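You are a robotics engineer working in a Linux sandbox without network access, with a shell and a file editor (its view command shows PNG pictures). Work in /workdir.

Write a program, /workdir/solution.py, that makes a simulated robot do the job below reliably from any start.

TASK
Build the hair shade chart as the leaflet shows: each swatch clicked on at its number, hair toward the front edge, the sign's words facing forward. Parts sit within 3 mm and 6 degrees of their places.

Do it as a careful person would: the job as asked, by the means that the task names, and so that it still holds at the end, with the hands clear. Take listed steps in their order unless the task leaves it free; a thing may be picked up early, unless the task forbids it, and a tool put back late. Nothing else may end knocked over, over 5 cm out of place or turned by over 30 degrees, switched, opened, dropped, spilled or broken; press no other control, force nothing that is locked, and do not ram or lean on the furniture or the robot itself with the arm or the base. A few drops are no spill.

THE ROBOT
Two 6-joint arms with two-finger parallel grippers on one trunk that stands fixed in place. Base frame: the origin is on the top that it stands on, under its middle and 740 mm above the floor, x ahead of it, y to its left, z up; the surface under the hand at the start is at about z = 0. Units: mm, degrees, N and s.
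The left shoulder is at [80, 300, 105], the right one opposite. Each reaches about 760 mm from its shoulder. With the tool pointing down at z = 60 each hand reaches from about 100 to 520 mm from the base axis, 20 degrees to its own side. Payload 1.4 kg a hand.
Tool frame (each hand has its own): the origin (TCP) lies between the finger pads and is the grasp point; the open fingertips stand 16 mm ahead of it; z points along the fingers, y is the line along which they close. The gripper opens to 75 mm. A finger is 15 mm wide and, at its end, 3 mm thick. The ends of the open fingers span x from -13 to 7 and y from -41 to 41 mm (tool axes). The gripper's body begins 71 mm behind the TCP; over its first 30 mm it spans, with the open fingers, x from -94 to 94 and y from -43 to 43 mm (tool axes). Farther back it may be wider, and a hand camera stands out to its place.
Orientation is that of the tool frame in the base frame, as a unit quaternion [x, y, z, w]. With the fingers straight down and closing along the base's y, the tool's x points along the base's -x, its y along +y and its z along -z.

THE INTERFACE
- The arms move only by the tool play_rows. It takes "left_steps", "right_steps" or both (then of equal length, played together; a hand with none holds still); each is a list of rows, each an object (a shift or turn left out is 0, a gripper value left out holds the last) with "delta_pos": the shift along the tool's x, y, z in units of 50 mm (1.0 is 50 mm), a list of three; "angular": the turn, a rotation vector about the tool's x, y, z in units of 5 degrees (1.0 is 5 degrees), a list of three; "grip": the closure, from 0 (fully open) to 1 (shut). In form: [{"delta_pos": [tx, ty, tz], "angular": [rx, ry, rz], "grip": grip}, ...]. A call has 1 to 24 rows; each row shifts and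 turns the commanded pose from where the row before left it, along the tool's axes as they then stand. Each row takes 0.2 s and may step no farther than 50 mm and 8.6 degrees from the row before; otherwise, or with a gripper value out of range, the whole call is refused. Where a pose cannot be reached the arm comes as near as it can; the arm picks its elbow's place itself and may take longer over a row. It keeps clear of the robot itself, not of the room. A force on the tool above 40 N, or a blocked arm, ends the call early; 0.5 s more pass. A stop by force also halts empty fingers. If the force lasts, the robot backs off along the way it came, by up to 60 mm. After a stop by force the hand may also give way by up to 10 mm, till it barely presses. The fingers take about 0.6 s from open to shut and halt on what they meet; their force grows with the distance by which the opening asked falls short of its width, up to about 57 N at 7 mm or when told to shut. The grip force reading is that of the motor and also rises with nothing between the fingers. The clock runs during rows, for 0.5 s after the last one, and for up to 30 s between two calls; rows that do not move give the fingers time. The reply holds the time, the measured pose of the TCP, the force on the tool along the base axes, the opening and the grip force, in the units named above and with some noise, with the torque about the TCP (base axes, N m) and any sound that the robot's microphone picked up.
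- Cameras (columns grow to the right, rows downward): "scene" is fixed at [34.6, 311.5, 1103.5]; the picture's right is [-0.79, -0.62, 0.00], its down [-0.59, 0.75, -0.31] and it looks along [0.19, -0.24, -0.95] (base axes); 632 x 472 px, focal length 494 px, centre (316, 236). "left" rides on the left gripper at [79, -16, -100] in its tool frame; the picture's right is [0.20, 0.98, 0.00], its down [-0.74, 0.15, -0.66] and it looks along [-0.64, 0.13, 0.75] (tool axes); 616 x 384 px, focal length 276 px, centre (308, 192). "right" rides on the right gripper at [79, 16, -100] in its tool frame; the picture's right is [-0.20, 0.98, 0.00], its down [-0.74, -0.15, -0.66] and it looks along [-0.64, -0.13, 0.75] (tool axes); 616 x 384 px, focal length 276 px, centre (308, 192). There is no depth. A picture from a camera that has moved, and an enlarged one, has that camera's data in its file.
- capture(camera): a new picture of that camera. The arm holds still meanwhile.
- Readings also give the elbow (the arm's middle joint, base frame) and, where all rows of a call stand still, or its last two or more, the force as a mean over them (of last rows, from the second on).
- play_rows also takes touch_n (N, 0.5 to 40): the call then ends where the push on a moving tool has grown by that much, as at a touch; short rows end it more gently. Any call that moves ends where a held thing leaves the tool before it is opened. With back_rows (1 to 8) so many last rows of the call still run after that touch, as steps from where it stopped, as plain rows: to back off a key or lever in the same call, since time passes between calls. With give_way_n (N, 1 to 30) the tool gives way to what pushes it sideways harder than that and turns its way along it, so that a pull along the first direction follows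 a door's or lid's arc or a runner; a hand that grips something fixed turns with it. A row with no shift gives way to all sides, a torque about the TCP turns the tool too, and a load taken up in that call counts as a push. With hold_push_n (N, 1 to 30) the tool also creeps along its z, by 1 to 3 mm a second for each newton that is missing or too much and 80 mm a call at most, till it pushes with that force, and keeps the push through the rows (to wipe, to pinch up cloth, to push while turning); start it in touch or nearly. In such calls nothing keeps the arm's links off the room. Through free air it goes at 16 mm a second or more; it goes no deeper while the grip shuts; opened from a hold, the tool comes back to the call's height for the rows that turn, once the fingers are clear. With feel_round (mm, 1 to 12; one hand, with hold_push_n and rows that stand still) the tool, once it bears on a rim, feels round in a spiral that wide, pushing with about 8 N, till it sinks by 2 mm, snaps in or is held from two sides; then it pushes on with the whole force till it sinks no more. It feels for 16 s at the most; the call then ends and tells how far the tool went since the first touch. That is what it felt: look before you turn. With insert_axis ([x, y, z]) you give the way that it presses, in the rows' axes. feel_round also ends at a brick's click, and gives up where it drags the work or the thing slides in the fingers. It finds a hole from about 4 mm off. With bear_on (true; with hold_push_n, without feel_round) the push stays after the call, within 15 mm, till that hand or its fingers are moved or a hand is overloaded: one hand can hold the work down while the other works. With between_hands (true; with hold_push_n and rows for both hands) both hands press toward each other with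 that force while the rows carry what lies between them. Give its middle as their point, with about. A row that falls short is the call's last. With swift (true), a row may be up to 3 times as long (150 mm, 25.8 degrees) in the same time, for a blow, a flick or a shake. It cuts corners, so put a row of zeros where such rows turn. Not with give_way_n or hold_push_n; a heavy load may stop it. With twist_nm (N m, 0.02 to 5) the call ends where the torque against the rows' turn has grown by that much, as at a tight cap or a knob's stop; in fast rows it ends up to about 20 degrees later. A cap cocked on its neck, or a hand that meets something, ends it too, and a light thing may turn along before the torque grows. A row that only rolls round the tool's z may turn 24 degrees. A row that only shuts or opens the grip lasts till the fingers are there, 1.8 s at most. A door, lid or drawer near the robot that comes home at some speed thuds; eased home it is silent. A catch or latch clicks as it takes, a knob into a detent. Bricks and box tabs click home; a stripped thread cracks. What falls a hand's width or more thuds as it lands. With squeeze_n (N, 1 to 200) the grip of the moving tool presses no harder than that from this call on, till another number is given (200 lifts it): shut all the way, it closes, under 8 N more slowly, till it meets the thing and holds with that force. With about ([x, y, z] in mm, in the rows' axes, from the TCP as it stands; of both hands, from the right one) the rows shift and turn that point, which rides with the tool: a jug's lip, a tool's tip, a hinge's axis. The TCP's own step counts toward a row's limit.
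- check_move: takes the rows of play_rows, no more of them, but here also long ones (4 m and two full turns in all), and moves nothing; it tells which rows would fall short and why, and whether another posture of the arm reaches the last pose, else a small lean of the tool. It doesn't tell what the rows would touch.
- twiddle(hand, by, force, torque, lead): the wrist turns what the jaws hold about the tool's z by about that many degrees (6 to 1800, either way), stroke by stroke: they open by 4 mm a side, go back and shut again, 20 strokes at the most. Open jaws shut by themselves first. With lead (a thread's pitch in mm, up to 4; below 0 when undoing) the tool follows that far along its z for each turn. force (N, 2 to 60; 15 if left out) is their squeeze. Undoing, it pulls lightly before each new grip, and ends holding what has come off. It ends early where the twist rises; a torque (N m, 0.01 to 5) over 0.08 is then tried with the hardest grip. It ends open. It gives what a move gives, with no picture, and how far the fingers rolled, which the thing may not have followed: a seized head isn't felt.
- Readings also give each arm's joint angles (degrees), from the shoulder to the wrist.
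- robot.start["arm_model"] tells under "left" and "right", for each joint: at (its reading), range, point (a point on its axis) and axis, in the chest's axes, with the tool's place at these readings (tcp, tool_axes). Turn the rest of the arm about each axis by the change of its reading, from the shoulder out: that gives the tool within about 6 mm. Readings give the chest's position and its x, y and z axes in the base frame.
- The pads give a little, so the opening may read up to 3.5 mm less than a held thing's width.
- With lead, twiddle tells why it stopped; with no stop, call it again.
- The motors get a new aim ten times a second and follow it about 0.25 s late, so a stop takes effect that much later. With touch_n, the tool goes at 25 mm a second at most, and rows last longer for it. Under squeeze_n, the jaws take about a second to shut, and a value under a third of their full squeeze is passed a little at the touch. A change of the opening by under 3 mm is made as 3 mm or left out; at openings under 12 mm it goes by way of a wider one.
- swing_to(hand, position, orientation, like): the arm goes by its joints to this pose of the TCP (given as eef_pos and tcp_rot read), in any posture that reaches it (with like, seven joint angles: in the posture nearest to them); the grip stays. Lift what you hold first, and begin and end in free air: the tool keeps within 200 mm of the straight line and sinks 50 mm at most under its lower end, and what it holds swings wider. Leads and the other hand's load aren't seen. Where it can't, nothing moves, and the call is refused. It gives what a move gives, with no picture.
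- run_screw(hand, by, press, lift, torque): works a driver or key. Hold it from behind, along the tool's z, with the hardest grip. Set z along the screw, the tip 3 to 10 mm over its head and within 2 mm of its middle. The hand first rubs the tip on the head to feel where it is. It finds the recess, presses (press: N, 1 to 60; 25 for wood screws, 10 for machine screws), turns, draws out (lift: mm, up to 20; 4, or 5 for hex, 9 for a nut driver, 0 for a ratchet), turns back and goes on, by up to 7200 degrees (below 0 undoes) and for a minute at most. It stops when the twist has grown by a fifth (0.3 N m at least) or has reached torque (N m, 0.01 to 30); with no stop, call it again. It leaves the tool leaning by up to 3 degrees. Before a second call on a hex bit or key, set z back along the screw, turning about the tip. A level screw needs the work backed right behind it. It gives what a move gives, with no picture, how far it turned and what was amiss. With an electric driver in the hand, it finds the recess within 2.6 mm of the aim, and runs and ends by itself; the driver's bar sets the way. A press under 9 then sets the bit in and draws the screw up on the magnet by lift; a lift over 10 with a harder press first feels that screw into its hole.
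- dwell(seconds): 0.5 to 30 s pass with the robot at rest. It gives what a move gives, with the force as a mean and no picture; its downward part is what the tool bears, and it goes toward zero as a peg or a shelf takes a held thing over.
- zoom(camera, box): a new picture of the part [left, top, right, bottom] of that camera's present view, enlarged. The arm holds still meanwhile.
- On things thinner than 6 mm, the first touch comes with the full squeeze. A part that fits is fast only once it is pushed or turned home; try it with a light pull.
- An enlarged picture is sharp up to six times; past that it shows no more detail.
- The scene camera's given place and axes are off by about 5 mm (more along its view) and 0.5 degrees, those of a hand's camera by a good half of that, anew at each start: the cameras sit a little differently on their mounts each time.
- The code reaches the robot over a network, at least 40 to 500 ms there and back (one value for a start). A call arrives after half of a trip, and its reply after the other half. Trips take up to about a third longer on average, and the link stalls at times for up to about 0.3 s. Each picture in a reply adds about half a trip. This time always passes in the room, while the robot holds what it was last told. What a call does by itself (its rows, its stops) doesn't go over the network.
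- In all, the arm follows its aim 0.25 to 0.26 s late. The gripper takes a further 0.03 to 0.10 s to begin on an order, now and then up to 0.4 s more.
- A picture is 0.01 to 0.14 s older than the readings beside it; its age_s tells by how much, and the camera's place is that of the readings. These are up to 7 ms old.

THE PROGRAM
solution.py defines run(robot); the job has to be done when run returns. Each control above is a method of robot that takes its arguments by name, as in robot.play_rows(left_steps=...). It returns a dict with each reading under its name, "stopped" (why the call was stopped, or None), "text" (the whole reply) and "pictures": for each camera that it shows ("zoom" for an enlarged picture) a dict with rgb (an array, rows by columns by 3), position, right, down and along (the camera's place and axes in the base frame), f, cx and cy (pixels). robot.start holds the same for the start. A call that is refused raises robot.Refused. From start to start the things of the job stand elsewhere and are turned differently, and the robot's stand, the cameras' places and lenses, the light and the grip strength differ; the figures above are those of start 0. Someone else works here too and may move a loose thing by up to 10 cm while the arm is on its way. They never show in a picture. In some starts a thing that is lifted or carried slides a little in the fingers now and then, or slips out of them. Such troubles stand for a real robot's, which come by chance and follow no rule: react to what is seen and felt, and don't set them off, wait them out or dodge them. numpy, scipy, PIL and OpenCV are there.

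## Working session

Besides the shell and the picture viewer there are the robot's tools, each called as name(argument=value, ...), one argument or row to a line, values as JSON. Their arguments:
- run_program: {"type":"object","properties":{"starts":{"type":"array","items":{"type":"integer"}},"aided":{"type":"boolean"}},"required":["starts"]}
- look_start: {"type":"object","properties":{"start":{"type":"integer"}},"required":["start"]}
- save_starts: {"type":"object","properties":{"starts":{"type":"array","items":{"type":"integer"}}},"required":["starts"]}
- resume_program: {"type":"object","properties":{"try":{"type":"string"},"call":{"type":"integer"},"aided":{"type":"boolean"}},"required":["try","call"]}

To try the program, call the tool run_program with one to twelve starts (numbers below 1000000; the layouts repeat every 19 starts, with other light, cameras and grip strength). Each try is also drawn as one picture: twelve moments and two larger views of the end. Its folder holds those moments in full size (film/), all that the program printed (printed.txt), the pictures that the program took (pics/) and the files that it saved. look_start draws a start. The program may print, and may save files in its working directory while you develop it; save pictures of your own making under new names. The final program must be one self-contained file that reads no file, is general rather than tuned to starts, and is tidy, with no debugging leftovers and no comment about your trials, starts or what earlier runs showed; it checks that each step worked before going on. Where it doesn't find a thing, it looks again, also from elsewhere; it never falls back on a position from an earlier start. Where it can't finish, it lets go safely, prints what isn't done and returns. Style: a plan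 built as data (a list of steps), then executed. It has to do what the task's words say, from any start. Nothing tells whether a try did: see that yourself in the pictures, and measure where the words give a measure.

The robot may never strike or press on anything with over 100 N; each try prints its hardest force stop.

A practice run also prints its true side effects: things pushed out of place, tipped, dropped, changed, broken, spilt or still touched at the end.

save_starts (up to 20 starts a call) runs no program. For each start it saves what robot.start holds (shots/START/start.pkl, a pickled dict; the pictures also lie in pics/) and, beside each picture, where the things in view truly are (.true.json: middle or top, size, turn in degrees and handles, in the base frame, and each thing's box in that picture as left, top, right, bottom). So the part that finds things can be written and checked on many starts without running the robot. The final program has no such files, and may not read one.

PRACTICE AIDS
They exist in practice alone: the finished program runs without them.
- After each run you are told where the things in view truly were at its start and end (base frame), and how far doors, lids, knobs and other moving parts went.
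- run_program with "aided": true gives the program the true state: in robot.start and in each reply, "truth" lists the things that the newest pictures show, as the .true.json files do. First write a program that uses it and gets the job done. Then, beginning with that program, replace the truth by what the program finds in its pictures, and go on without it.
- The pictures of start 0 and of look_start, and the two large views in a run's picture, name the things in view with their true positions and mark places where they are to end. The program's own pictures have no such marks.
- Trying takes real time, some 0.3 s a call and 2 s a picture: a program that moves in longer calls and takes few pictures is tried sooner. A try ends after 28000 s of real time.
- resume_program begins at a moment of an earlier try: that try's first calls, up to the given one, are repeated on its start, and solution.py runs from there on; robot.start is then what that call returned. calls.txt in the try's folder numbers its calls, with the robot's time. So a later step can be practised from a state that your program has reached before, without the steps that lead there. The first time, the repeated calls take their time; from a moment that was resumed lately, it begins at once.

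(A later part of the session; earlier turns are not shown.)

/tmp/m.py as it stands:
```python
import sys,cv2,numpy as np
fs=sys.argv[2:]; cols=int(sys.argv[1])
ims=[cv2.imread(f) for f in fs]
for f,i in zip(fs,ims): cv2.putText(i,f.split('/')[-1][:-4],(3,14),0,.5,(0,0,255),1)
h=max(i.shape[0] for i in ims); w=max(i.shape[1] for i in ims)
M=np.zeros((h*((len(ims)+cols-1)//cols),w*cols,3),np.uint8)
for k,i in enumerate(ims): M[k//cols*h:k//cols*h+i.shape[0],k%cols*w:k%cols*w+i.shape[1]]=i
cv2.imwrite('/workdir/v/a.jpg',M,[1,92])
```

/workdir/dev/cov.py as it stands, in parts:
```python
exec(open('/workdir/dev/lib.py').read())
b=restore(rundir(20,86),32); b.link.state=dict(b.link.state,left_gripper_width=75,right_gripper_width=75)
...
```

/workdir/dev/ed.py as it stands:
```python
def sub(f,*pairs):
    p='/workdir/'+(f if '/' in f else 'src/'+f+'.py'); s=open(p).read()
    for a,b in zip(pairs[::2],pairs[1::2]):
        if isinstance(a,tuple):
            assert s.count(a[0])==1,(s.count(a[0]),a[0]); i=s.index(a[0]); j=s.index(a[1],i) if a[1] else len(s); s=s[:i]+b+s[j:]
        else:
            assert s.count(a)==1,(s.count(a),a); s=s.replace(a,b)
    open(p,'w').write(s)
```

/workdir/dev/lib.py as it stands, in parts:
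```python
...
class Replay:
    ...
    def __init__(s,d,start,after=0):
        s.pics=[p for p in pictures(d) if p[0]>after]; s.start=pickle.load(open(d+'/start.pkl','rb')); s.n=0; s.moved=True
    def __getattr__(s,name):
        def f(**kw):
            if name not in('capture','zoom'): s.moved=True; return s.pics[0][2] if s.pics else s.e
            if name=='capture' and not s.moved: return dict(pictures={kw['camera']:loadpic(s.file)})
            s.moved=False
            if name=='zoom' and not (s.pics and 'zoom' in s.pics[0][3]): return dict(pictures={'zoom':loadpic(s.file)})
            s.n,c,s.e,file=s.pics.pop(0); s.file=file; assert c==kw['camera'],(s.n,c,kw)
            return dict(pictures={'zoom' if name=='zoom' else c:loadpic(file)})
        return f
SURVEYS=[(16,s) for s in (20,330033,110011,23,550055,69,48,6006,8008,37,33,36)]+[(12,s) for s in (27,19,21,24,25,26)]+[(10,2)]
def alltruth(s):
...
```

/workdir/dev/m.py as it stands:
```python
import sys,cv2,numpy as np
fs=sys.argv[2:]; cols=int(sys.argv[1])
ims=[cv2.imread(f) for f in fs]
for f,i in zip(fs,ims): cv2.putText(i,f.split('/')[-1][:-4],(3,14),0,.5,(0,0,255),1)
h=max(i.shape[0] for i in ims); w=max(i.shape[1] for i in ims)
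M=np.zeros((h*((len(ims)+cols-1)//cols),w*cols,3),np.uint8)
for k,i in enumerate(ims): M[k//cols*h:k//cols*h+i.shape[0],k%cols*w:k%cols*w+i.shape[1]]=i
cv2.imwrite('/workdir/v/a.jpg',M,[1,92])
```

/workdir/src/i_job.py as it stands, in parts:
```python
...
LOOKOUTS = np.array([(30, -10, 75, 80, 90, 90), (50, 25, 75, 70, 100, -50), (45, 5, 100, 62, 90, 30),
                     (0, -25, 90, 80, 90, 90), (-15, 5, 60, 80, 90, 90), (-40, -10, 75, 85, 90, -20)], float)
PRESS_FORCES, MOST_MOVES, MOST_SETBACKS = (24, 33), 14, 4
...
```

run_program(
  starts=[20,330033,110011,550055,27,69,80,87,86,47,2,16],
)

```text
start 20: the program crashed; ended at 72 s after 84 calls; force stops 0; side effects: none; picture: runs/021_start20/film.png
truly, at the start (base frame, mm): chart base middle [339.0, 110.0, 15.0], turned -87.0 degrees; sign post middle [536.0, -249.0, 9.0], turned -89.0 degrees; sign post middle [435.0, -304.0, 41.0], turned 99.0 degrees; chart sign middle [466.0, -200.0, 37.0], turned -93.0 degrees; fashion shade strip middle [335.0, 430.0, 16.0], turned -90.0 degrees; natural shade strip middle [227.0, 430.0, 16.0], turned -90.0 degrees; warm shade strip middle [485.0, 483.0, 17.0], turned -101.0 degrees; hair swatch middle [292.0, -241.0, 14.0], turned -93.0 degrees; hair swatch middle [381.0, -193.0, 14.0], turned -93.0 degrees; hair swatch middle [212.0, -130.0, 14.0], turned -93.0 degrees; hair swatch middle [301.0, -82.0, 14.0], turned -93.0 degrees; hair swatch middle [387.0, -87.0, 14.0], turned -93.0 degrees; hair swatch middle [206.0, -235.0, 14.0], turned -93.0 degrees; hair swatch middle [298.0, -135.0, 14.0], turned -93.0 degrees; hair swatch middle [295.0, -188.0, 14.0], turned -93.0 degrees; hair swatch middle [209.0, -183.0, 14.0], turned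 -93.0 degrees
truly, at the end (base frame, mm): chart base middle [339.0, 110.0, 15.0], turned -87.0 degrees; sign post middle [536.0, -249.0, 9.0], turned -89.0 degrees; sign post middle [435.0, -304.0, 41.0], turned 99.0 degrees; chart sign middle [466.0, -200.0, 37.0], turned -93.0 degrees; fashion shade strip middle [335.0, 430.0, 16.0], turned -90.0 degrees; natural shade strip middle [227.0, 430.0, 16.0], turned -90.0 degrees; warm shade strip middle [485.0, 483.0, 17.0], turned -101.0 degrees; hair swatch middle [292.0, -241.0, 14.0], turned -93.0 degrees; hair swatch middle [381.0, -193.0, 14.0], turned -93.0 degrees; hair swatch middle [212.0, -130.0, 14.0], turned -93.0 degrees; hair swatch middle [301.0, -82.0, 14.0], turned -93.0 degrees; hair swatch middle [387.0, -87.0, 14.0], turned -93.0 degrees; hair swatch middle [206.0, -235.0, 14.0], turned -93.0 degrees; hair swatch middle [298.0, -135.0, 14.0], turned -93.0 degrees; hair swatch middle [295.0, -188.0, 14.0], turned -93.0 degrees; hair swatch middle [209.0, -183.0, 14.0], turned -93.0 degrees
Traceback (most recent call last):
  File "solution.py", line 1909, in run
    raise SystemError
SystemError

start 330033: the program crashed; ended at 88 s after 84 calls; force stops 0; side effects: none; picture: runs/021_start330033/film.png
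truly, at the start (base frame, mm): chart base middle [341.0, 93.0, 15.0], turned -91.0 degrees; sign post middle [378.0, -404.0, 35.0], turned 65.0 degrees; sign post middle [431.0, -414.0, 35.0], turned 96.0 degrees; chart sign middle [470.0, -240.0, 37.0], turned -90.0 degrees; fashion shade strip middle [335.0, 380.0, 16.0], turned -90.0 degrees; natural shade strip middle [227.0, 380.0, 16.0], turned -90.0 degrees; warm shade strip middle [517.0, 445.0, 15.0], turned 120.0 degrees; hair swatch middle [299.0, -291.0, 14.0], turned -90.0 degrees; hair swatch middle [385.0, -238.0, 14.0], turned -90.0 degrees; hair swatch middle [299.0, -132.0, 14.0], turned -90.0 degrees; hair swatch middle [385.0, -132.0, 14.0], turned -90.0 degrees; hair swatch middle [213.0, -291.0, 14.0], turned -90.0 degrees; hair swatch middle [299.0, -185.0, 14.0], turned -90.0 degrees; hair swatch middle [299.0, -238.0, 14.0], turned -90.0 degrees; hair swatch middle [213.0, -238.0, 14.0], turned -90.0 degrees; hair swatch middle [385.0, -291.0, 14.0], turned -90.0 degrees
truly, at the end (base frame, mm): chart base middle [341.0, 93.0, 15.0], turned -91.0 degrees; sign post middle [378.0, -404.0, 35.0], turned 65.0 degrees; sign post middle [431.0, -414.0, 35.0], turned 96.0 degrees; chart sign middle [470.0, -240.0, 37.0], turned -90.0 degrees; fashion shade strip middle [335.0, 380.0, 16.0], turned -90.0 degrees; natural shade strip middle [227.0, 380.0, 16.0], turned -90.0 degrees; warm shade strip middle [517.0, 445.0, 15.0], turned 120.0 degrees; hair swatch middle [299.0, -291.0, 14.0], turned -90.0 degrees; hair swatch middle [385.0, -238.0, 14.0], turned -90.0 degrees; hair swatch middle [213.0, -185.0, 14.0], turned -90.0 degrees; hair swatch middle [299.0, -132.0, 14.0], turned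 -90.0 degrees; hair swatch middle [385.0, -132.0, 14.0], turned -90.0 degrees; hair swatch middle [213.0, -291.0, 14.0], turned -90.0 degrees; hair swatch middle [299.0, -185.0, 14.0], turned -90.0 degrees; hair swatch middle [299.0, -238.0, 14.0], turned -90.0 degrees; hair swatch middle [213.0, -238.0, 14.0], turned -90.0 degrees
Traceback (most recent call last):
  File "solution.py", line 1909, in run
    raise SystemError
SystemError

start 110011: the program crashed; ended at 98 s after 86 calls; force stops 0; side effects: none; picture: runs/021_start110011/film.png
truly, at the start (base frame, mm): chart base middle [339.0, 110.0, 15.0], turned -87.0 degrees; sign post middle [536.0, -249.0, 9.0], turned -89.0 degrees; sign post middle [435.0, -304.0, 41.0], turned 99.0 degrees; chart sign middle [466.0, -200.0, 37.0], turned -93.0 degrees; fashion shade strip middle [335.0, 430.0, 16.0], turned -90.0 degrees; natural shade strip middle [227.0, 430.0, 16.0], turned -90.0 degrees; warm shade strip middle [485.0, 483.0, 17.0], turned -101.0 degrees; hair swatch middle [292.0, -241.0, 14.0], turned -93.0 degrees; hair swatch middle [381.0, -193.0, 14.0], turned -93.0 degrees; hair swatch middle [212.0, -130.0, 14.0], turned -93.0 degrees; hair swatch middle [301.0, -82.0, 14.0], turned -93.0 degrees; hair swatch middle [387.0, -87.0, 14.0], turned -93.0 degrees; hair swatch middle [206.0, -235.0, 14.0], turned -93.0 degrees; hair swatch middle [298.0, -135.0, 14.0], turned -93.0 degrees; hair swatch middle [295.0, -188.0, 14.0], turned -93.0 degrees; hair swatch middle [209.0, -183.0, 14.0], turned -93.0 degrees
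truly, at the end (base frame, mm): chart base middle [339.0, 110.0, 15.0], turned -87.0 degrees; sign post middle [536.0, -249.0, 9.0], turned -89.0 degrees; sign post middle [435.0, -304.0, 41.0], turned 99.0 degrees; chart sign middle [466.0, -200.0, 37.0], turned -93.0 degrees; fashion shade strip middle [335.0, 430.0, 16.0], turned -90.0 degrees; natural shade strip middle [227.0, 430.0, 16.0], turned -90.0 degrees; warm shade strip middle [485.0, 483.0, 17.0], turned -101.0 degrees; hair swatch middle [292.0, -241.0, 14.0], turned -93.0 degrees; hair swatch middle [381.0, -193.0, 14.0], turned -93.0 degrees; hair swatch middle [212.0, -130.0, 14.0], turned -93.0 degrees; hair swatch middle [301.0, -82.0, 14.0], turned -93.0 degrees; hair swatch middle [206.0, -235.0, 14.0], turned -93.0 degrees; hair swatch middle [298.0, -135.0, 14.0], turned -93.0 degrees; hair swatch middle [295.0, -188.0, 14.0], turned -93.0 degrees; hair swatch middle [209.0, -183.0, 14.0], turned -93.0 degrees; hair swatch middle [378.0, -246.0, 14.0], turned -93.0 degrees
Traceback (most recent call last):
  File "solution.py", line 1909, in run
    raise SystemError
SystemError

start 550055: the program crashed; ended at 75 s after 86 calls; force stops 0; side effects: none; picture: runs/021_start550055/film.png
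truly, at the start (base frame, mm): chart base middle [341.0, 60.0, 15.0], turned -91.0 degrees; sign post middle [439.0, -156.0, 41.0], turned 57.0 degrees; sign post middle [437.0, -364.0, 41.0], turned 176.0 degrees; chart sign middle [470.0, -240.0, 37.0], turned -90.0 degrees; fashion shade strip middle [339.0, 383.0, 16.0], turned -91.0 degrees; natural shade strip middle [231.0, 386.0, 16.0], turned -91.0 degrees; warm shade strip middle [447.0, 461.0, 16.0], turned 95.0 degrees; hair swatch middle [299.0, -291.0, 14.0], turned -90.0 degrees; hair swatch middle [385.0, -238.0, 14.0], turned -90.0 degrees; hair swatch middle [213.0, -185.0, 14.0], turned -90.0 degrees; hair swatch middle [299.0, -132.0, 14.0], turned -90.0 degrees; hair swatch middle [385.0, -132.0, 14.0], turned -90.0 degrees; hair swatch middle [213.0, -291.0, 14.0], turned -90.0 degrees; hair swatch middle [299.0, -185.0, 14.0], turned -90.0 degrees; hair swatch middle [299.0, -238.0, 14.0], turned -90.0 degrees; hair swatch middle [213.0, -238.0, 14.0], turned -90.0 degrees
truly, at the end (base frame, mm): chart base middle [341.0, 60.0, 15.0], turned -91.0 degrees; sign post middle [439.0, -156.0, 41.0], turned 57.0 degrees; sign post middle [437.0, -364.0, 41.0], turned 176.0 degrees; chart sign middle [470.0, -240.0, 37.0], turned -90.0 degrees; fashion shade strip middle [339.0, 383.0, 16.0], turned -91.0 degrees; natural shade strip middle [231.0, 386.0, 16.0], turned -91.0 degrees; warm shade strip middle [447.0, 461.0, 16.0], turned 95.0 degrees; hair swatch middle [299.0, -291.0, 14.0], turned -90.0 degrees; hair swatch middle [385.0, -238.0, 14.0], turned -90.0 degrees; hair swatch middle [213.0, -185.0, 14.0], turned -90.0 degrees; hair swatch middle [299.0, -132.0, 14.0], turned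 -90.0 degrees; hair swatch middle [385.0, -132.0, 14.0], turned -90.0 degrees; hair swatch middle [213.0, -291.0, 14.0], turned -90.0 degrees; hair swatch middle [299.0, -185.0, 14.0], turned -90.0 degrees; hair swatch middle [299.0, -238.0, 14.0], turned -90.0 degrees; hair swatch middle [213.0, -238.0, 14.0], turned -90.0 degrees
Traceback (most recent call last):
  File "solution.py", line 1909, in run
    raise SystemError
SystemError

start 27: the program crashed; ended at 98 s after 86 calls; force stops 0; side effects: none; picture: runs/021_start27/film.png
truly, at the start (base frame, mm): chart base middle [347.0, 56.0, 15.0], turned -93.0 degrees; sign post middle [466.0, -410.0, 9.0], turned -90.0 degrees; sign post middle [250.0, -406.0, 35.0], turned 131.0 degrees; chart sign middle [470.0, -240.0, 37.0], turned -90.0 degrees; fashion shade strip middle [335.0, 380.0, 16.0], turned -90.0 degrees; natural shade strip middle [227.0, 380.0, 16.0], turned -90.0 degrees; warm shade strip middle [443.0, 380.0, 16.0], turned -90.0 degrees; hair swatch middle [299.0, -291.0, 14.0], turned -90.0 degrees; hair swatch middle [385.0, -238.0, 14.0], turned -90.0 degrees; hair swatch middle [385.0, -132.0, 14.0], turned -90.0 degrees; hair swatch middle [213.0, -291.0, 14.0], turned -90.0 degrees; hair swatch middle [299.0, -185.0, 14.0], turned -90.0 degrees; hair swatch middle [299.0, -238.0, 14.0], turned -90.0 degrees; hair swatch middle [213.0, -238.0, 14.0], turned -90.0 degrees; hair swatch middle [402.0, -294.0, 14.0], turned 53.0 degrees; hair swatch middle [213.0, -132.0, 14.0], turned -90.0 degrees
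truly, at the end (base frame, mm): chart base middle [347.0, 56.0, 15.0], turned -93.0 degrees; sign post middle [466.0, -410.0, 9.0], turned -90.0 degrees; sign post middle [250.0, -406.0, 35.0], turned 131.0 degrees; chart sign middle [470.0, -240.0, 37.0], turned -90.0 degrees; fashion shade strip middle [335.0, 380.0, 16.0], turned -90.0 degrees; natural shade strip middle [227.0, 380.0, 16.0], turned -90.0 degrees; warm shade strip middle [443.0, 380.0, 16.0], turned -90.0 degrees; hair swatch middle [299.0, -291.0, 14.0], turned -90.0 degrees; hair swatch middle [385.0, -238.0, 14.0], turned -90.0 degrees; hair swatch middle [213.0, -185.0, 14.0], turned -90.0 degrees; hair swatch middle [299.0, -132.0, 14.0], turned -90.0 degrees; hair swatch middle [385.0, -132.0, 14.0], turned -90.0 degrees; hair swatch middle [213.0, -291.0, 14.0], turned -90.0 degrees; hair swatch middle [299.0, -185.0, 14.0], turned -90.0 degrees; hair swatch middle [299.0, -238.0, 14.0], turned -90.0 degrees; hair swatch middle [213.0, -238.0, 14.0], turned -90.0 degrees
Traceback (most recent call last):
  File "solution.py", line 1909, in run
    raise SystemError
SystemError

start 69: the program crashed; ended at 73 s after 84 calls; force stops 0; side effects: none; picture: runs/021_start69/film.png
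truly, at the start (base frame, mm): chart base middle [336.0, 15.0, 15.0], turned -90.0 degrees; sign post middle [348.0, -393.0, 41.0], turned 92.0 degrees; sign post middle [305.0, -452.0, 35.0], turned -93.0 degrees; chart sign middle [470.0, -290.0, 37.0], turned -90.0 degrees; fashion shade strip middle [337.0, 359.0, 16.0], turned -89.0 degrees; natural shade strip middle [229.0, 357.0, 16.0], turned -89.0 degrees; warm shade strip middle [513.0, 404.0, 15.0], turned 71.0 degrees; hair swatch middle [299.0, -341.0, 14.0], turned -90.0 degrees; hair swatch middle [385.0, -288.0, 14.0], turned -90.0 degrees; hair swatch middle [213.0, -235.0, 14.0], turned -90.0 degrees; hair swatch middle [299.0, -182.0, 14.0], turned -90.0 degrees; hair swatch middle [413.0, -193.0, 14.0], turned 82.0 degrees; hair swatch middle [213.0, -341.0, 14.0], turned -90.0 degrees; hair swatch middle [299.0, -235.0, 14.0], turned -90.0 degrees; hair swatch middle [299.0, -288.0, 14.0], turned -90.0 degrees; hair swatch middle [195.0, -294.0, 14.0], turned -75.0 degrees
truly, at the end (base frame, mm): chart base middle [336.0, 15.0, 15.0], turned -90.0 degrees; sign post middle [348.0, -393.0, 41.0], turned 92.0 degrees; sign post middle [305.0, -452.0, 35.0], turned -93.0 degrees; chart sign middle [470.0, -290.0, 37.0], turned -90.0 degrees; fashion shade strip middle [337.0, 359.0, 16.0], turned -89.0 degrees; natural shade strip middle [229.0, 357.0, 16.0], turned -89.0 degrees; warm shade strip middle [513.0, 404.0, 15.0], turned 71.0 degrees; hair swatch middle [299.0, -341.0, 14.0], turned -90.0 degrees; hair swatch middle [213.0, -235.0, 14.0], turned -90.0 degrees; hair swatch middle [299.0, -182.0, 14.0], turned -90.0 degrees; hair swatch middle [213.0, -341.0, 14.0], turned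 -90.0 degrees; hair swatch middle [299.0, -235.0, 14.0], turned -90.0 degrees; hair swatch middle [299.0, -288.0, 14.0], turned -90.0 degrees; hair swatch middle [195.0, -294.0, 14.0], turned -75.0 degrees; hair swatch middle [385.0, -341.0, 14.0], turned -90.0 degrees; hair swatch middle [213.0, -182.0, 14.0], turned -90.0 degrees
Traceback (most recent call last):
  File "solution.py", line 1909, in run
    raise SystemError
SystemError

start 80: the program crashed; ended at 73 s after 84 calls; force stops 0; side effects: none; picture: runs/021_start80/film.png
truly, at the start (base frame, mm): chart base middle [345.0, 85.0, 15.0], turned -94.0 degrees; sign post middle [439.0, -223.0, 41.0], turned 103.0 degrees; sign post middle [331.0, -359.0, 41.0], turned 45.0 degrees; chart sign middle [470.0, -240.0, 37.0], turned -90.0 degrees; fashion shade strip middle [335.0, 380.0, 16.0], turned -90.0 degrees; natural shade strip middle [227.0, 380.0, 16.0], turned -90.0 degrees; warm shade strip middle [443.0, 380.0, 16.0], turned -90.0 degrees; hair swatch middle [299.0, -291.0, 14.0], turned -90.0 degrees; hair swatch middle [385.0, -238.0, 14.0], turned -90.0 degrees; hair swatch middle [213.0, -185.0, 14.0], turned -90.0 degrees; hair swatch middle [299.0, -132.0, 14.0], turned -90.0 degrees; hair swatch middle [385.0, -132.0, 14.0], turned -90.0 degrees; hair swatch middle [213.0, -291.0, 14.0], turned -90.0 degrees; hair swatch middle [303.0, -196.0, 14.0], turned 96.0 degrees; hair swatch middle [299.0, -238.0, 14.0], turned -90.0 degrees; hair swatch middle [213.0, -238.0, 14.0], turned -90.0 degrees
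truly, at the end (base frame, mm): chart base middle [345.0, 85.0, 15.0], turned -94.0 degrees; sign post middle [439.0, -223.0, 41.0], turned 103.0 degrees; sign post middle [331.0, -359.0, 41.0], turned 45.0 degrees; chart sign middle [470.0, -240.0, 37.0], turned -90.0 degrees; fashion shade strip middle [335.0, 380.0, 16.0], turned -90.0 degrees; natural shade strip middle [227.0, 380.0, 16.0], turned -90.0 degrees; warm shade strip middle [443.0, 380.0, 16.0], turned -90.0 degrees; hair swatch middle [299.0, -291.0, 14.0], turned -90.0 degrees; hair swatch middle [385.0, -238.0, 14.0], turned -90.0 degrees; hair swatch middle [213.0, -185.0, 14.0], turned -90.0 degrees; hair swatch middle [299.0, -132.0, 14.0], turned -90.0 degrees; hair swatch middle [385.0, -132.0, 14.0], turned -90.0 degrees; hair swatch middle [213.0, -291.0, 14.0], turned -90.0 degrees; hair swatch middle [303.0, -196.0, 14.0], turned 96.0 degrees; hair swatch middle [299.0, -238.0, 14.0], turned -90.0 degrees; hair swatch middle [213.0, -238.0, 14.0], turned -90.0 degrees
Traceback (most recent call last):
  File "solution.py", line 1909, in run
    raise SystemError
SystemError

start 87: the program crashed; ended at 101 s after 86 calls; force stops 0; side effects: none; picture: runs/021_start87/film.png
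truly, at the start (base frame, mm): chart base middle [337.0, 48.0, 15.0], turned -88.0 degrees; sign post middle [229.0, -407.0, 35.0], turned -68.0 degrees; sign post middle [427.0, -363.0, 41.0], turned 7.0 degrees; chart sign middle [470.0, -240.0, 37.0], turned -90.0 degrees; fashion shade strip middle [335.0, 380.0, 16.0], turned -90.0 degrees; natural shade strip middle [227.0, 380.0, 16.0], turned -90.0 degrees; warm shade strip middle [443.0, 380.0, 16.0], turned -90.0 degrees; hair swatch middle [299.0, -291.0, 14.0], turned -90.0 degrees; hair swatch middle [385.0, -238.0, 14.0], turned -90.0 degrees; hair swatch middle [213.0, -185.0, 14.0], turned -90.0 degrees; hair swatch middle [299.0, -132.0, 14.0], turned -90.0 degrees; hair swatch middle [385.0, -132.0, 14.0], turned -90.0 degrees; hair swatch middle [217.0, -295.0, 14.0], turned -10.0 degrees; hair swatch middle [299.0, -185.0, 14.0], turned -90.0 degrees; hair swatch middle [299.0, -238.0, 14.0], turned -90.0 degrees; hair swatch middle [213.0, -238.0, 14.0], turned -90.0 degrees
truly, at the end (base frame, mm): chart base middle [337.0, 48.0, 15.0], turned -88.0 degrees; sign post middle [229.0, -407.0, 35.0], turned -68.0 degrees; sign post middle [427.0, -363.0, 41.0], turned 7.0 degrees; chart sign middle [470.0, -240.0, 37.0], turned -90.0 degrees; fashion shade strip middle [335.0, 380.0, 16.0], turned -90.0 degrees; natural shade strip middle [227.0, 380.0, 16.0], turned -90.0 degrees; warm shade strip middle [443.0, 380.0, 16.0], turned -90.0 degrees; hair swatch middle [299.0, -291.0, 14.0], turned -90.0 degrees; hair swatch middle [385.0, -238.0, 14.0], turned -90.0 degrees; hair swatch middle [213.0, -185.0, 14.0], turned -90.0 degrees; hair swatch middle [299.0, -132.0, 14.0], turned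 -90.0 degrees; hair swatch middle [385.0, -132.0, 14.0], turned -90.0 degrees; hair swatch middle [217.0, -295.0, 14.0], turned -10.0 degrees; hair swatch middle [299.0, -185.0, 14.0], turned -90.0 degrees; hair swatch middle [299.0, -238.0, 14.0], turned -90.0 degrees; hair swatch middle [213.0, -238.0, 14.0], turned -90.0 degrees
Traceback (most recent call last):
  File "solution.py", line 1909, in run
    raise SystemError
SystemError

start 86: the program crashed; ended at 79 s after 86 calls; force stops 0; side effects: none; picture: runs/021_start86/film.png
truly, at the start (base frame, mm): chart base middle [355.0, 52.0, 15.0], turned -90.0 degrees; sign post middle [480.0, -422.0, 9.0], turned -138.0 degrees; sign post middle [297.0, -339.0, 41.0], turned -136.0 degrees; chart sign middle [470.0, -240.0, 37.0], turned -90.0 degrees; fashion shade strip middle [336.0, 373.0, 16.0], turned -90.0 degrees; natural shade strip middle [228.0, 373.0, 16.0], turned -90.0 degrees; warm shade strip middle [471.0, 428.0, 16.0], turned -85.0 degrees; hair swatch middle [299.0, -291.0, 14.0], turned -90.0 degrees; hair swatch middle [385.0, -238.0, 14.0], turned -90.0 degrees; hair swatch middle [213.0, -185.0, 14.0], turned -90.0 degrees; hair swatch middle [299.0, -132.0, 14.0], turned -90.0 degrees; hair swatch middle [385.0, -132.0, 14.0], turned -90.0 degrees; hair swatch middle [213.0, -291.0, 14.0], turned -90.0 degrees; hair swatch middle [299.0, -185.0, 14.0], turned -90.0 degrees; hair swatch middle [299.0, -238.0, 14.0], turned -90.0 degrees; hair swatch middle [213.0, -238.0, 14.0], turned -90.0 degrees
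truly, at the end (base frame, mm): chart base middle [355.0, 52.0, 15.0], turned -90.0 degrees; sign post middle [480.0, -422.0, 9.0], turned -138.0 degrees; sign post middle [297.0, -339.0, 41.0], turned -136.0 degrees; chart sign middle [470.0, -240.0, 37.0], turned -90.0 degrees; fashion shade strip middle [336.0, 373.0, 16.0], turned -90.0 degrees; natural shade strip middle [228.0, 373.0, 16.0], turned -90.0 degrees; warm shade strip middle [471.0, 428.0, 16.0], turned -85.0 degrees; hair swatch middle [299.0, -291.0, 14.0], turned -90.0 degrees; hair swatch middle [385.0, -238.0, 14.0], turned -90.0 degrees; hair swatch middle [213.0, -185.0, 14.0], turned -90.0 degrees; hair swatch middle [299.0, -132.0, 14.0], turned -90.0 degrees; hair swatch middle [385.0, -132.0, 14.0], turned -90.0 degrees; hair swatch middle [213.0, -291.0, 14.0], turned -90.0 degrees; hair swatch middle [299.0, -185.0, 14.0], turned -90.0 degrees; hair swatch middle [299.0, -238.0, 14.0], turned -90.0 degrees; hair swatch middle [213.0, -238.0, 14.0], turned -90.0 degrees
Traceback (most recent call last):
  File "solution.py", line 1909, in run
    raise SystemError
SystemError

start 47: the program crashed; ended at 75 s after 86 calls; force stops 0; side effects: none; picture: runs/021_start47/film.png
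truly, at the start (base frame, mm): chart base middle [295.0, 102.0, 15.0], turned -91.0 degrees; sign post middle [392.0, -221.0, 41.0], turned 139.0 degrees; chart sign middle [420.0, -190.0, 37.0], turned -90.0 degrees; fashion shade strip middle [285.0, 430.0, 16.0], turned -90.0 degrees; natural shade strip middle [177.0, 430.0, 16.0], turned -90.0 degrees; warm shade strip middle [393.0, 430.0, 16.0], turned -90.0 degrees; hair swatch middle [240.0, -263.0, 14.0], turned -44.0 degrees; hair swatch middle [335.0, -188.0, 14.0], turned -90.0 degrees; hair swatch middle [163.0, -135.0, 14.0], turned -90.0 degrees; hair swatch middle [249.0, -82.0, 14.0], turned -90.0 degrees; hair swatch middle [343.0, -83.0, 14.0], turned -127.0 degrees; hair swatch middle [166.0, -242.0, 14.0], turned 67.0 degrees; hair swatch middle [249.0, -135.0, 14.0], turned -90.0 degrees; hair swatch middle [249.0, -188.0, 14.0], turned -90.0 degrees; hair swatch middle [163.0, -188.0, 14.0], turned -90.0 degrees; hair swatch middle [335.0, -241.0, 14.0], turned -90.0 degrees
truly, at the end (base frame, mm): chart base middle [295.0, 102.0, 15.0], turned -91.0 degrees; sign post middle [392.0, -221.0, 41.0], turned 139.0 degrees; sign post middle [172.0, -356.0, 35.0], turned -62.0 degrees; chart sign middle [420.0, -190.0, 37.0], turned -90.0 degrees; fashion shade strip middle [285.0, 430.0, 16.0], turned -90.0 degrees; natural shade strip middle [177.0, 430.0, 16.0], turned -90.0 degrees; warm shade strip middle [393.0, 430.0, 16.0], turned -90.0 degrees; hair swatch middle [240.0, -263.0, 14.0], turned -44.0 degrees; hair swatch middle [335.0, -188.0, 14.0], turned -90.0 degrees; hair swatch middle [163.0, -135.0, 14.0], turned -90.0 degrees; hair swatch middle [249.0, -82.0, 14.0], turned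 -90.0 degrees; hair swatch middle [343.0, -83.0, 14.0], turned -127.0 degrees; hair swatch middle [166.0, -242.0, 14.0], turned 67.0 degrees; hair swatch middle [249.0, -135.0, 14.0], turned -90.0 degrees; hair swatch middle [249.0, -188.0, 14.0], turned -90.0 degrees; hair swatch middle [163.0, -188.0, 14.0], turned -90.0 degrees
Traceback (most recent call last):
  File "solution.py", line 1909, in run
    raise SystemError
SystemError

start 2: the program crashed; ended at 99 s after 84 calls; force stops 0; side effects: none; picture: runs/021_start2/film.png
truly, at the start (base frame, mm): chart base middle [330.0, 70.0, 15.0], turned -90.0 degrees; sign post middle [539.0, -335.0, 9.0], turned -57.0 degrees; sign post middle [330.0, -373.0, 41.0], turned 97.0 degrees; chart sign middle [470.0, -240.0, 37.0], turned -90.0 degrees; fashion shade strip middle [332.0, 336.0, 16.0], turned 95.0 degrees; natural shade strip middle [227.0, 380.0, 16.0], turned -90.0 degrees; warm shade strip middle [443.0, 380.0, 16.0], turned -90.0 degrees; hair swatch middle [299.0, -291.0, 14.0], turned -90.0 degrees; hair swatch middle [385.0, -238.0, 14.0], turned -90.0 degrees; hair swatch middle [385.0, -132.0, 14.0], turned -90.0 degrees; hair swatch middle [213.0, -291.0, 14.0], turned -90.0 degrees; hair swatch middle [299.0, -185.0, 14.0], turned -90.0 degrees; hair swatch middle [299.0, -238.0, 14.0], turned -90.0 degrees; hair swatch middle [213.0, -238.0, 14.0], turned -90.0 degrees; hair swatch middle [388.0, -291.0, 14.0], turned 66.0 degrees; hair swatch middle [213.0, -132.0, 14.0], turned -90.0 degrees
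truly, at the end (base frame, mm): chart base middle [330.0, 70.0, 15.0], turned -90.0 degrees; sign post middle [539.0, -335.0, 9.0], turned -57.0 degrees; sign post middle [330.0, -373.0, 41.0], turned 97.0 degrees; chart sign middle [470.0, -240.0, 37.0], turned -90.0 degrees; fashion shade strip middle [332.0, 336.0, 16.0], turned 95.0 degrees; natural shade strip middle [227.0, 380.0, 16.0], turned -90.0 degrees; warm shade strip middle [443.0, 380.0, 16.0], turned -90.0 degrees; hair swatch middle [299.0, -291.0, 14.0], turned -90.0 degrees; hair swatch middle [385.0, -238.0, 14.0], turned -90.0 degrees; hair swatch middle [213.0, -185.0, 14.0], turned -90.0 degrees; hair swatch middle [299.0, -132.0, 14.0], turned -90.0 degrees; hair swatch middle [385.0, -132.0, 14.0], turned -90.0 degrees; hair swatch middle [213.0, -291.0, 14.0], turned -90.0 degrees; hair swatch middle [299.0, -185.0, 14.0], turned -90.0 degrees; hair swatch middle [299.0, -238.0, 14.0], turned -90.0 degrees; hair swatch middle [213.0, -238.0, 14.0], turned -90.0 degrees
Traceback (most recent call last):
  File "solution.py", line 1909, in run
    raise SystemError
SystemError

start 16: the program crashed; ended at 94 s after 84 calls; force stops 0; side effects: none; picture: runs/021_start16/film.png
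truly, at the start (base frame, mm): chart base middle [345.0, 15.0, 15.0], turned -93.0 degrees; sign post middle [280.0, -463.0, 35.0], turned -43.0 degrees; sign post middle [394.0, -459.0, 35.0], turned -25.0 degrees; chart sign middle [470.0, -290.0, 37.0], turned -90.0 degrees; fashion shade strip middle [335.0, 330.0, 16.0], turned -90.0 degrees; natural shade strip middle [227.0, 330.0, 16.0], turned -90.0 degrees; warm shade strip middle [518.0, 401.0, 14.0], turned 83.0 degrees; hair swatch middle [299.0, -341.0, 14.0], turned -90.0 degrees; hair swatch middle [385.0, -288.0, 14.0], turned -90.0 degrees; hair swatch middle [213.0, -235.0, 14.0], turned -90.0 degrees; hair swatch middle [385.0, -182.0, 14.0], turned -90.0 degrees; hair swatch middle [213.0, -341.0, 14.0], turned -90.0 degrees; hair swatch middle [299.0, -235.0, 14.0], turned -90.0 degrees; hair swatch middle [299.0, -288.0, 14.0], turned -90.0 degrees; hair swatch middle [213.0, -288.0, 14.0], turned -90.0 degrees; hair swatch middle [373.0, -341.0, 14.0], turned -127.0 degrees
truly, at the end (base frame, mm): chart base middle [345.0, 15.0, 15.0], turned -93.0 degrees; sign post middle [280.0, -463.0, 35.0], turned -43.0 degrees; sign post middle [394.0, -459.0, 35.0], turned -25.0 degrees; chart sign middle [470.0, -290.0, 37.0], turned -90.0 degrees; fashion shade strip middle [335.0, 330.0, 16.0], turned -90.0 degrees; natural shade strip middle [227.0, 330.0, 16.0], turned -90.0 degrees; warm shade strip middle [518.0, 401.0, 14.0], turned 83.0 degrees; hair swatch middle [299.0, -341.0, 14.0], turned -90.0 degrees; hair swatch middle [385.0, -288.0, 14.0], turned -90.0 degrees; hair swatch middle [213.0, -235.0, 14.0], turned -90.0 degrees; hair swatch middle [299.0, -182.0, 14.0], turned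 -90.0 degrees; hair swatch middle [385.0, -182.0, 14.0], turned -90.0 degrees; hair swatch middle [213.0, -341.0, 14.0], turned -90.0 degrees; hair swatch middle [299.0, -235.0, 14.0], turned -90.0 degrees; hair swatch middle [299.0, -288.0, 14.0], turned -90.0 degrees; hair swatch middle [213.0, -288.0, 14.0], turned -90.0 degrees
Traceback (most recent call last):
  File "solution.py", line 1909, in run
    raise SystemError
SystemError
```

```bash
cd /workdir/runs/021_start80; ls my | wc -l; du -sh my; python ../../dev/m.py 3 my/*right.png my/*left.png
```

```text
124
22M	my
```

View /workdir/v/a.jpg

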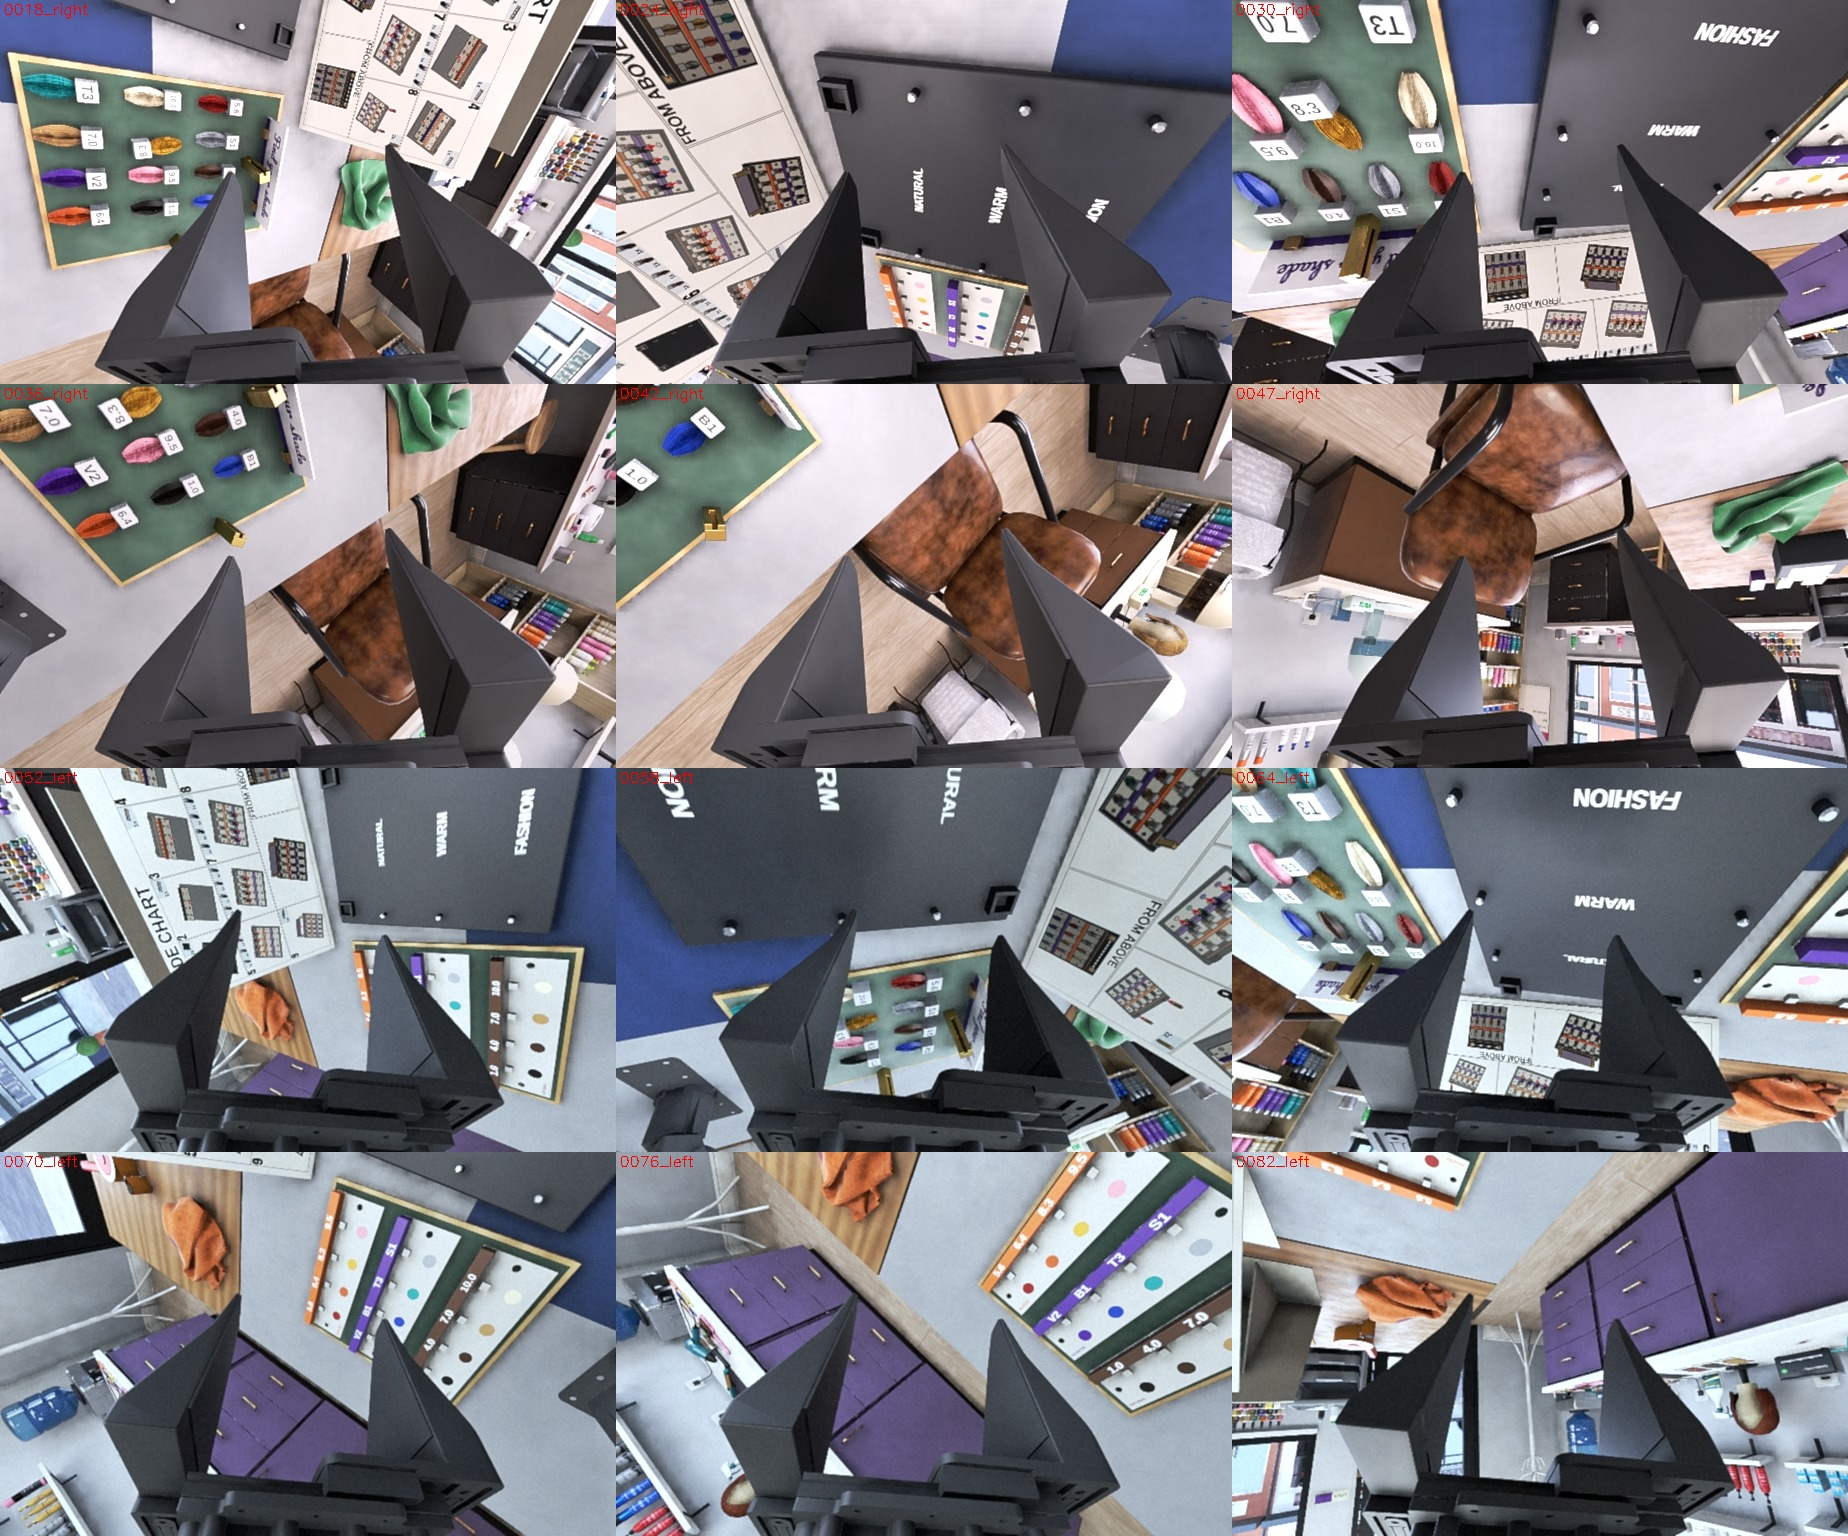

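```bash
cd /workdir/dev && cat > /tmp/e.py <<'EOF'
exec(open('/workdir/dev/ed.py').read())
sub('i_job', """(-15, 5, 60, 80, 90, 90), (-40, -10, 75, 85, 90, -20)], float)""","""(-15, 5, 60, 80, 90, 90)], float)""")
s=open('/workdir/dev/lib.py').read()
s=s.replace("""            if name not in('capture','zoom'): s.moved=True; return s.pics[0][2] if s.pics else s.e""","""            if name not in('capture','zoom'):
                while s.pics and 'zoom' in s.pics[0][3]: s.pics.pop(0)
                s.moved=True; return s.pics[0][2] if s.pics else s.e""")
s=s.replace("s.n=0; s.moved=True","""s.n=0; s.moved=True
        if '021_' in d:
            k={}; out=[]
            for p in s.pics:
                if 'zoom' not in p[3]: k[p[1]]=k.get(p[1],0)+1
                if k[p[1]]<6: out.append(p)
            s.pics=out""")
s=s.replace("return dict(pictures","return dict(text='',pictures")
s=s.replace("SURVEYS=[(16","SURVEYS=[(21,s) for s in (20, 330033, 110011, 550055, 27, 69, 80, 87, 86, 47, 2, 16)]\nOLD=[(16")
open('/workdir/dev/lib.py','w').write(s)
EOF
python /tmp/e.py; export OMP_NUM_THREADS=1 OPENBLAS_NUM_THREADS=1; (timeout 570 python sv.py h0 1 > /tmp/o0 2>&1 &  timeout 570 python sv.py h1 1 > /tmp/o1 2>&1; wait); cat /tmp/o0 /tmp/o1 | sed 's/swatch //g; s/array//g' | cut -c1-700
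```

```text
20 off [ 7.3 -4.3 -0.3] rms [0.8 1.  0.8] missed [('1.0', -0.23), ('4.0', -0.12), ('7.0', -0.3), ('10.0', -0.3), ('5.6', -0.19), ('6.4', -0.17), ('8.3', -0.27), ('9.5', -0.08), ('V2', -0.3), ('B1', -0.19), ('T3', -0.3), ('S1', -0.09)] still [] bad {'B1': ([ -3., -53.,   0.]), 'T3': ([ 4., 53., -1.]), 'sign': ([ 11., 684., -29.])} trays [336.2 430.3] [ 331.9 -192. ] cpu 85+126 MB 398
110011 off [0.3 1.2 0. ] rms [0.7 0.5 0.4] missed [('right post', -0.3)] still [] bad {'B1': ([ -3., -52.,   0.]), 'T3': ([ 3., 53.,  0.]), 'S1': ([ -3., -52.,   0.]), 'sign': ([ 3., -4., -0.])} trays [334.8 429.3] [ 330.8 -191.8] cpu 65+9 MB 454
27 off [-8.8  6.8  0.3] rms [0.6 0.7 0.4] missed [] still [] bad {'S1': ([ -0., -53.,   0.])} trays [336. 379.] [ 335.8 -239.1] cpu 64+6 MB 483
330033 off [  3.4 -13.3  -0.3] rms [0.7 0.7 0.9] missed [('warm strip', -0.11), ('1.0', -0.22), ('4.0', -0.3), ('7.0', -0.3), ('10.0', -0.3), ('5.6', -0.25), ('6.4', -0.14), ('8.3', -0.3), ('9.5', -0.13), ('V2', -0.23), ('B1', -0.3), ('T3', -0.3)] still [] bad {'S1': ([-0., 52.,  0.]), 'sign': ([ 5.,  4., -0.])} trays [335.6 380. ] [ 334.9 -240.4] cpu 79+145 MB 375
550055 off [-6.  -2.   0.2] rms [0.3 0.3 0.4] missed [] still [] bad {'B1': ([ -0., -53.,   0.]), 'T3': ([ 0., 53.,  0.]), 'S1': ([  0., -53.,   0.])} trays [339.3 383.2] [ 335.3 -239.6] cpu 86+6 MB 485
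69 off [10.8  1.5 -0.1] rms [0.5 1.2 0.4] missed [] still [] bad {'B1': ([ -0., -52.,   0.]), 'T3': ([ 0., 53.,  0.]), 'S1': ([-28., -41.,   0.])} trays [337.4 357.3] [ 335.4 -289. ] cpu 78+7 MB 485
87 off [-19.6  -8.7  -0.3] rms [0.3 0.6 0.4] missed [] still [] bad {'left post': ([-139.,  183.,    1.])} trays [335.  380.9] [ 334.7 -240.3] cpu 36+7 MB 485
47 off [-0.1  2.2  0.3] rms [0.3 0.4 0.4] missed [] still [] bad {} trays [284.9 430.6] [ 284.7 -190.3] cpu 26+7 MB 509
```

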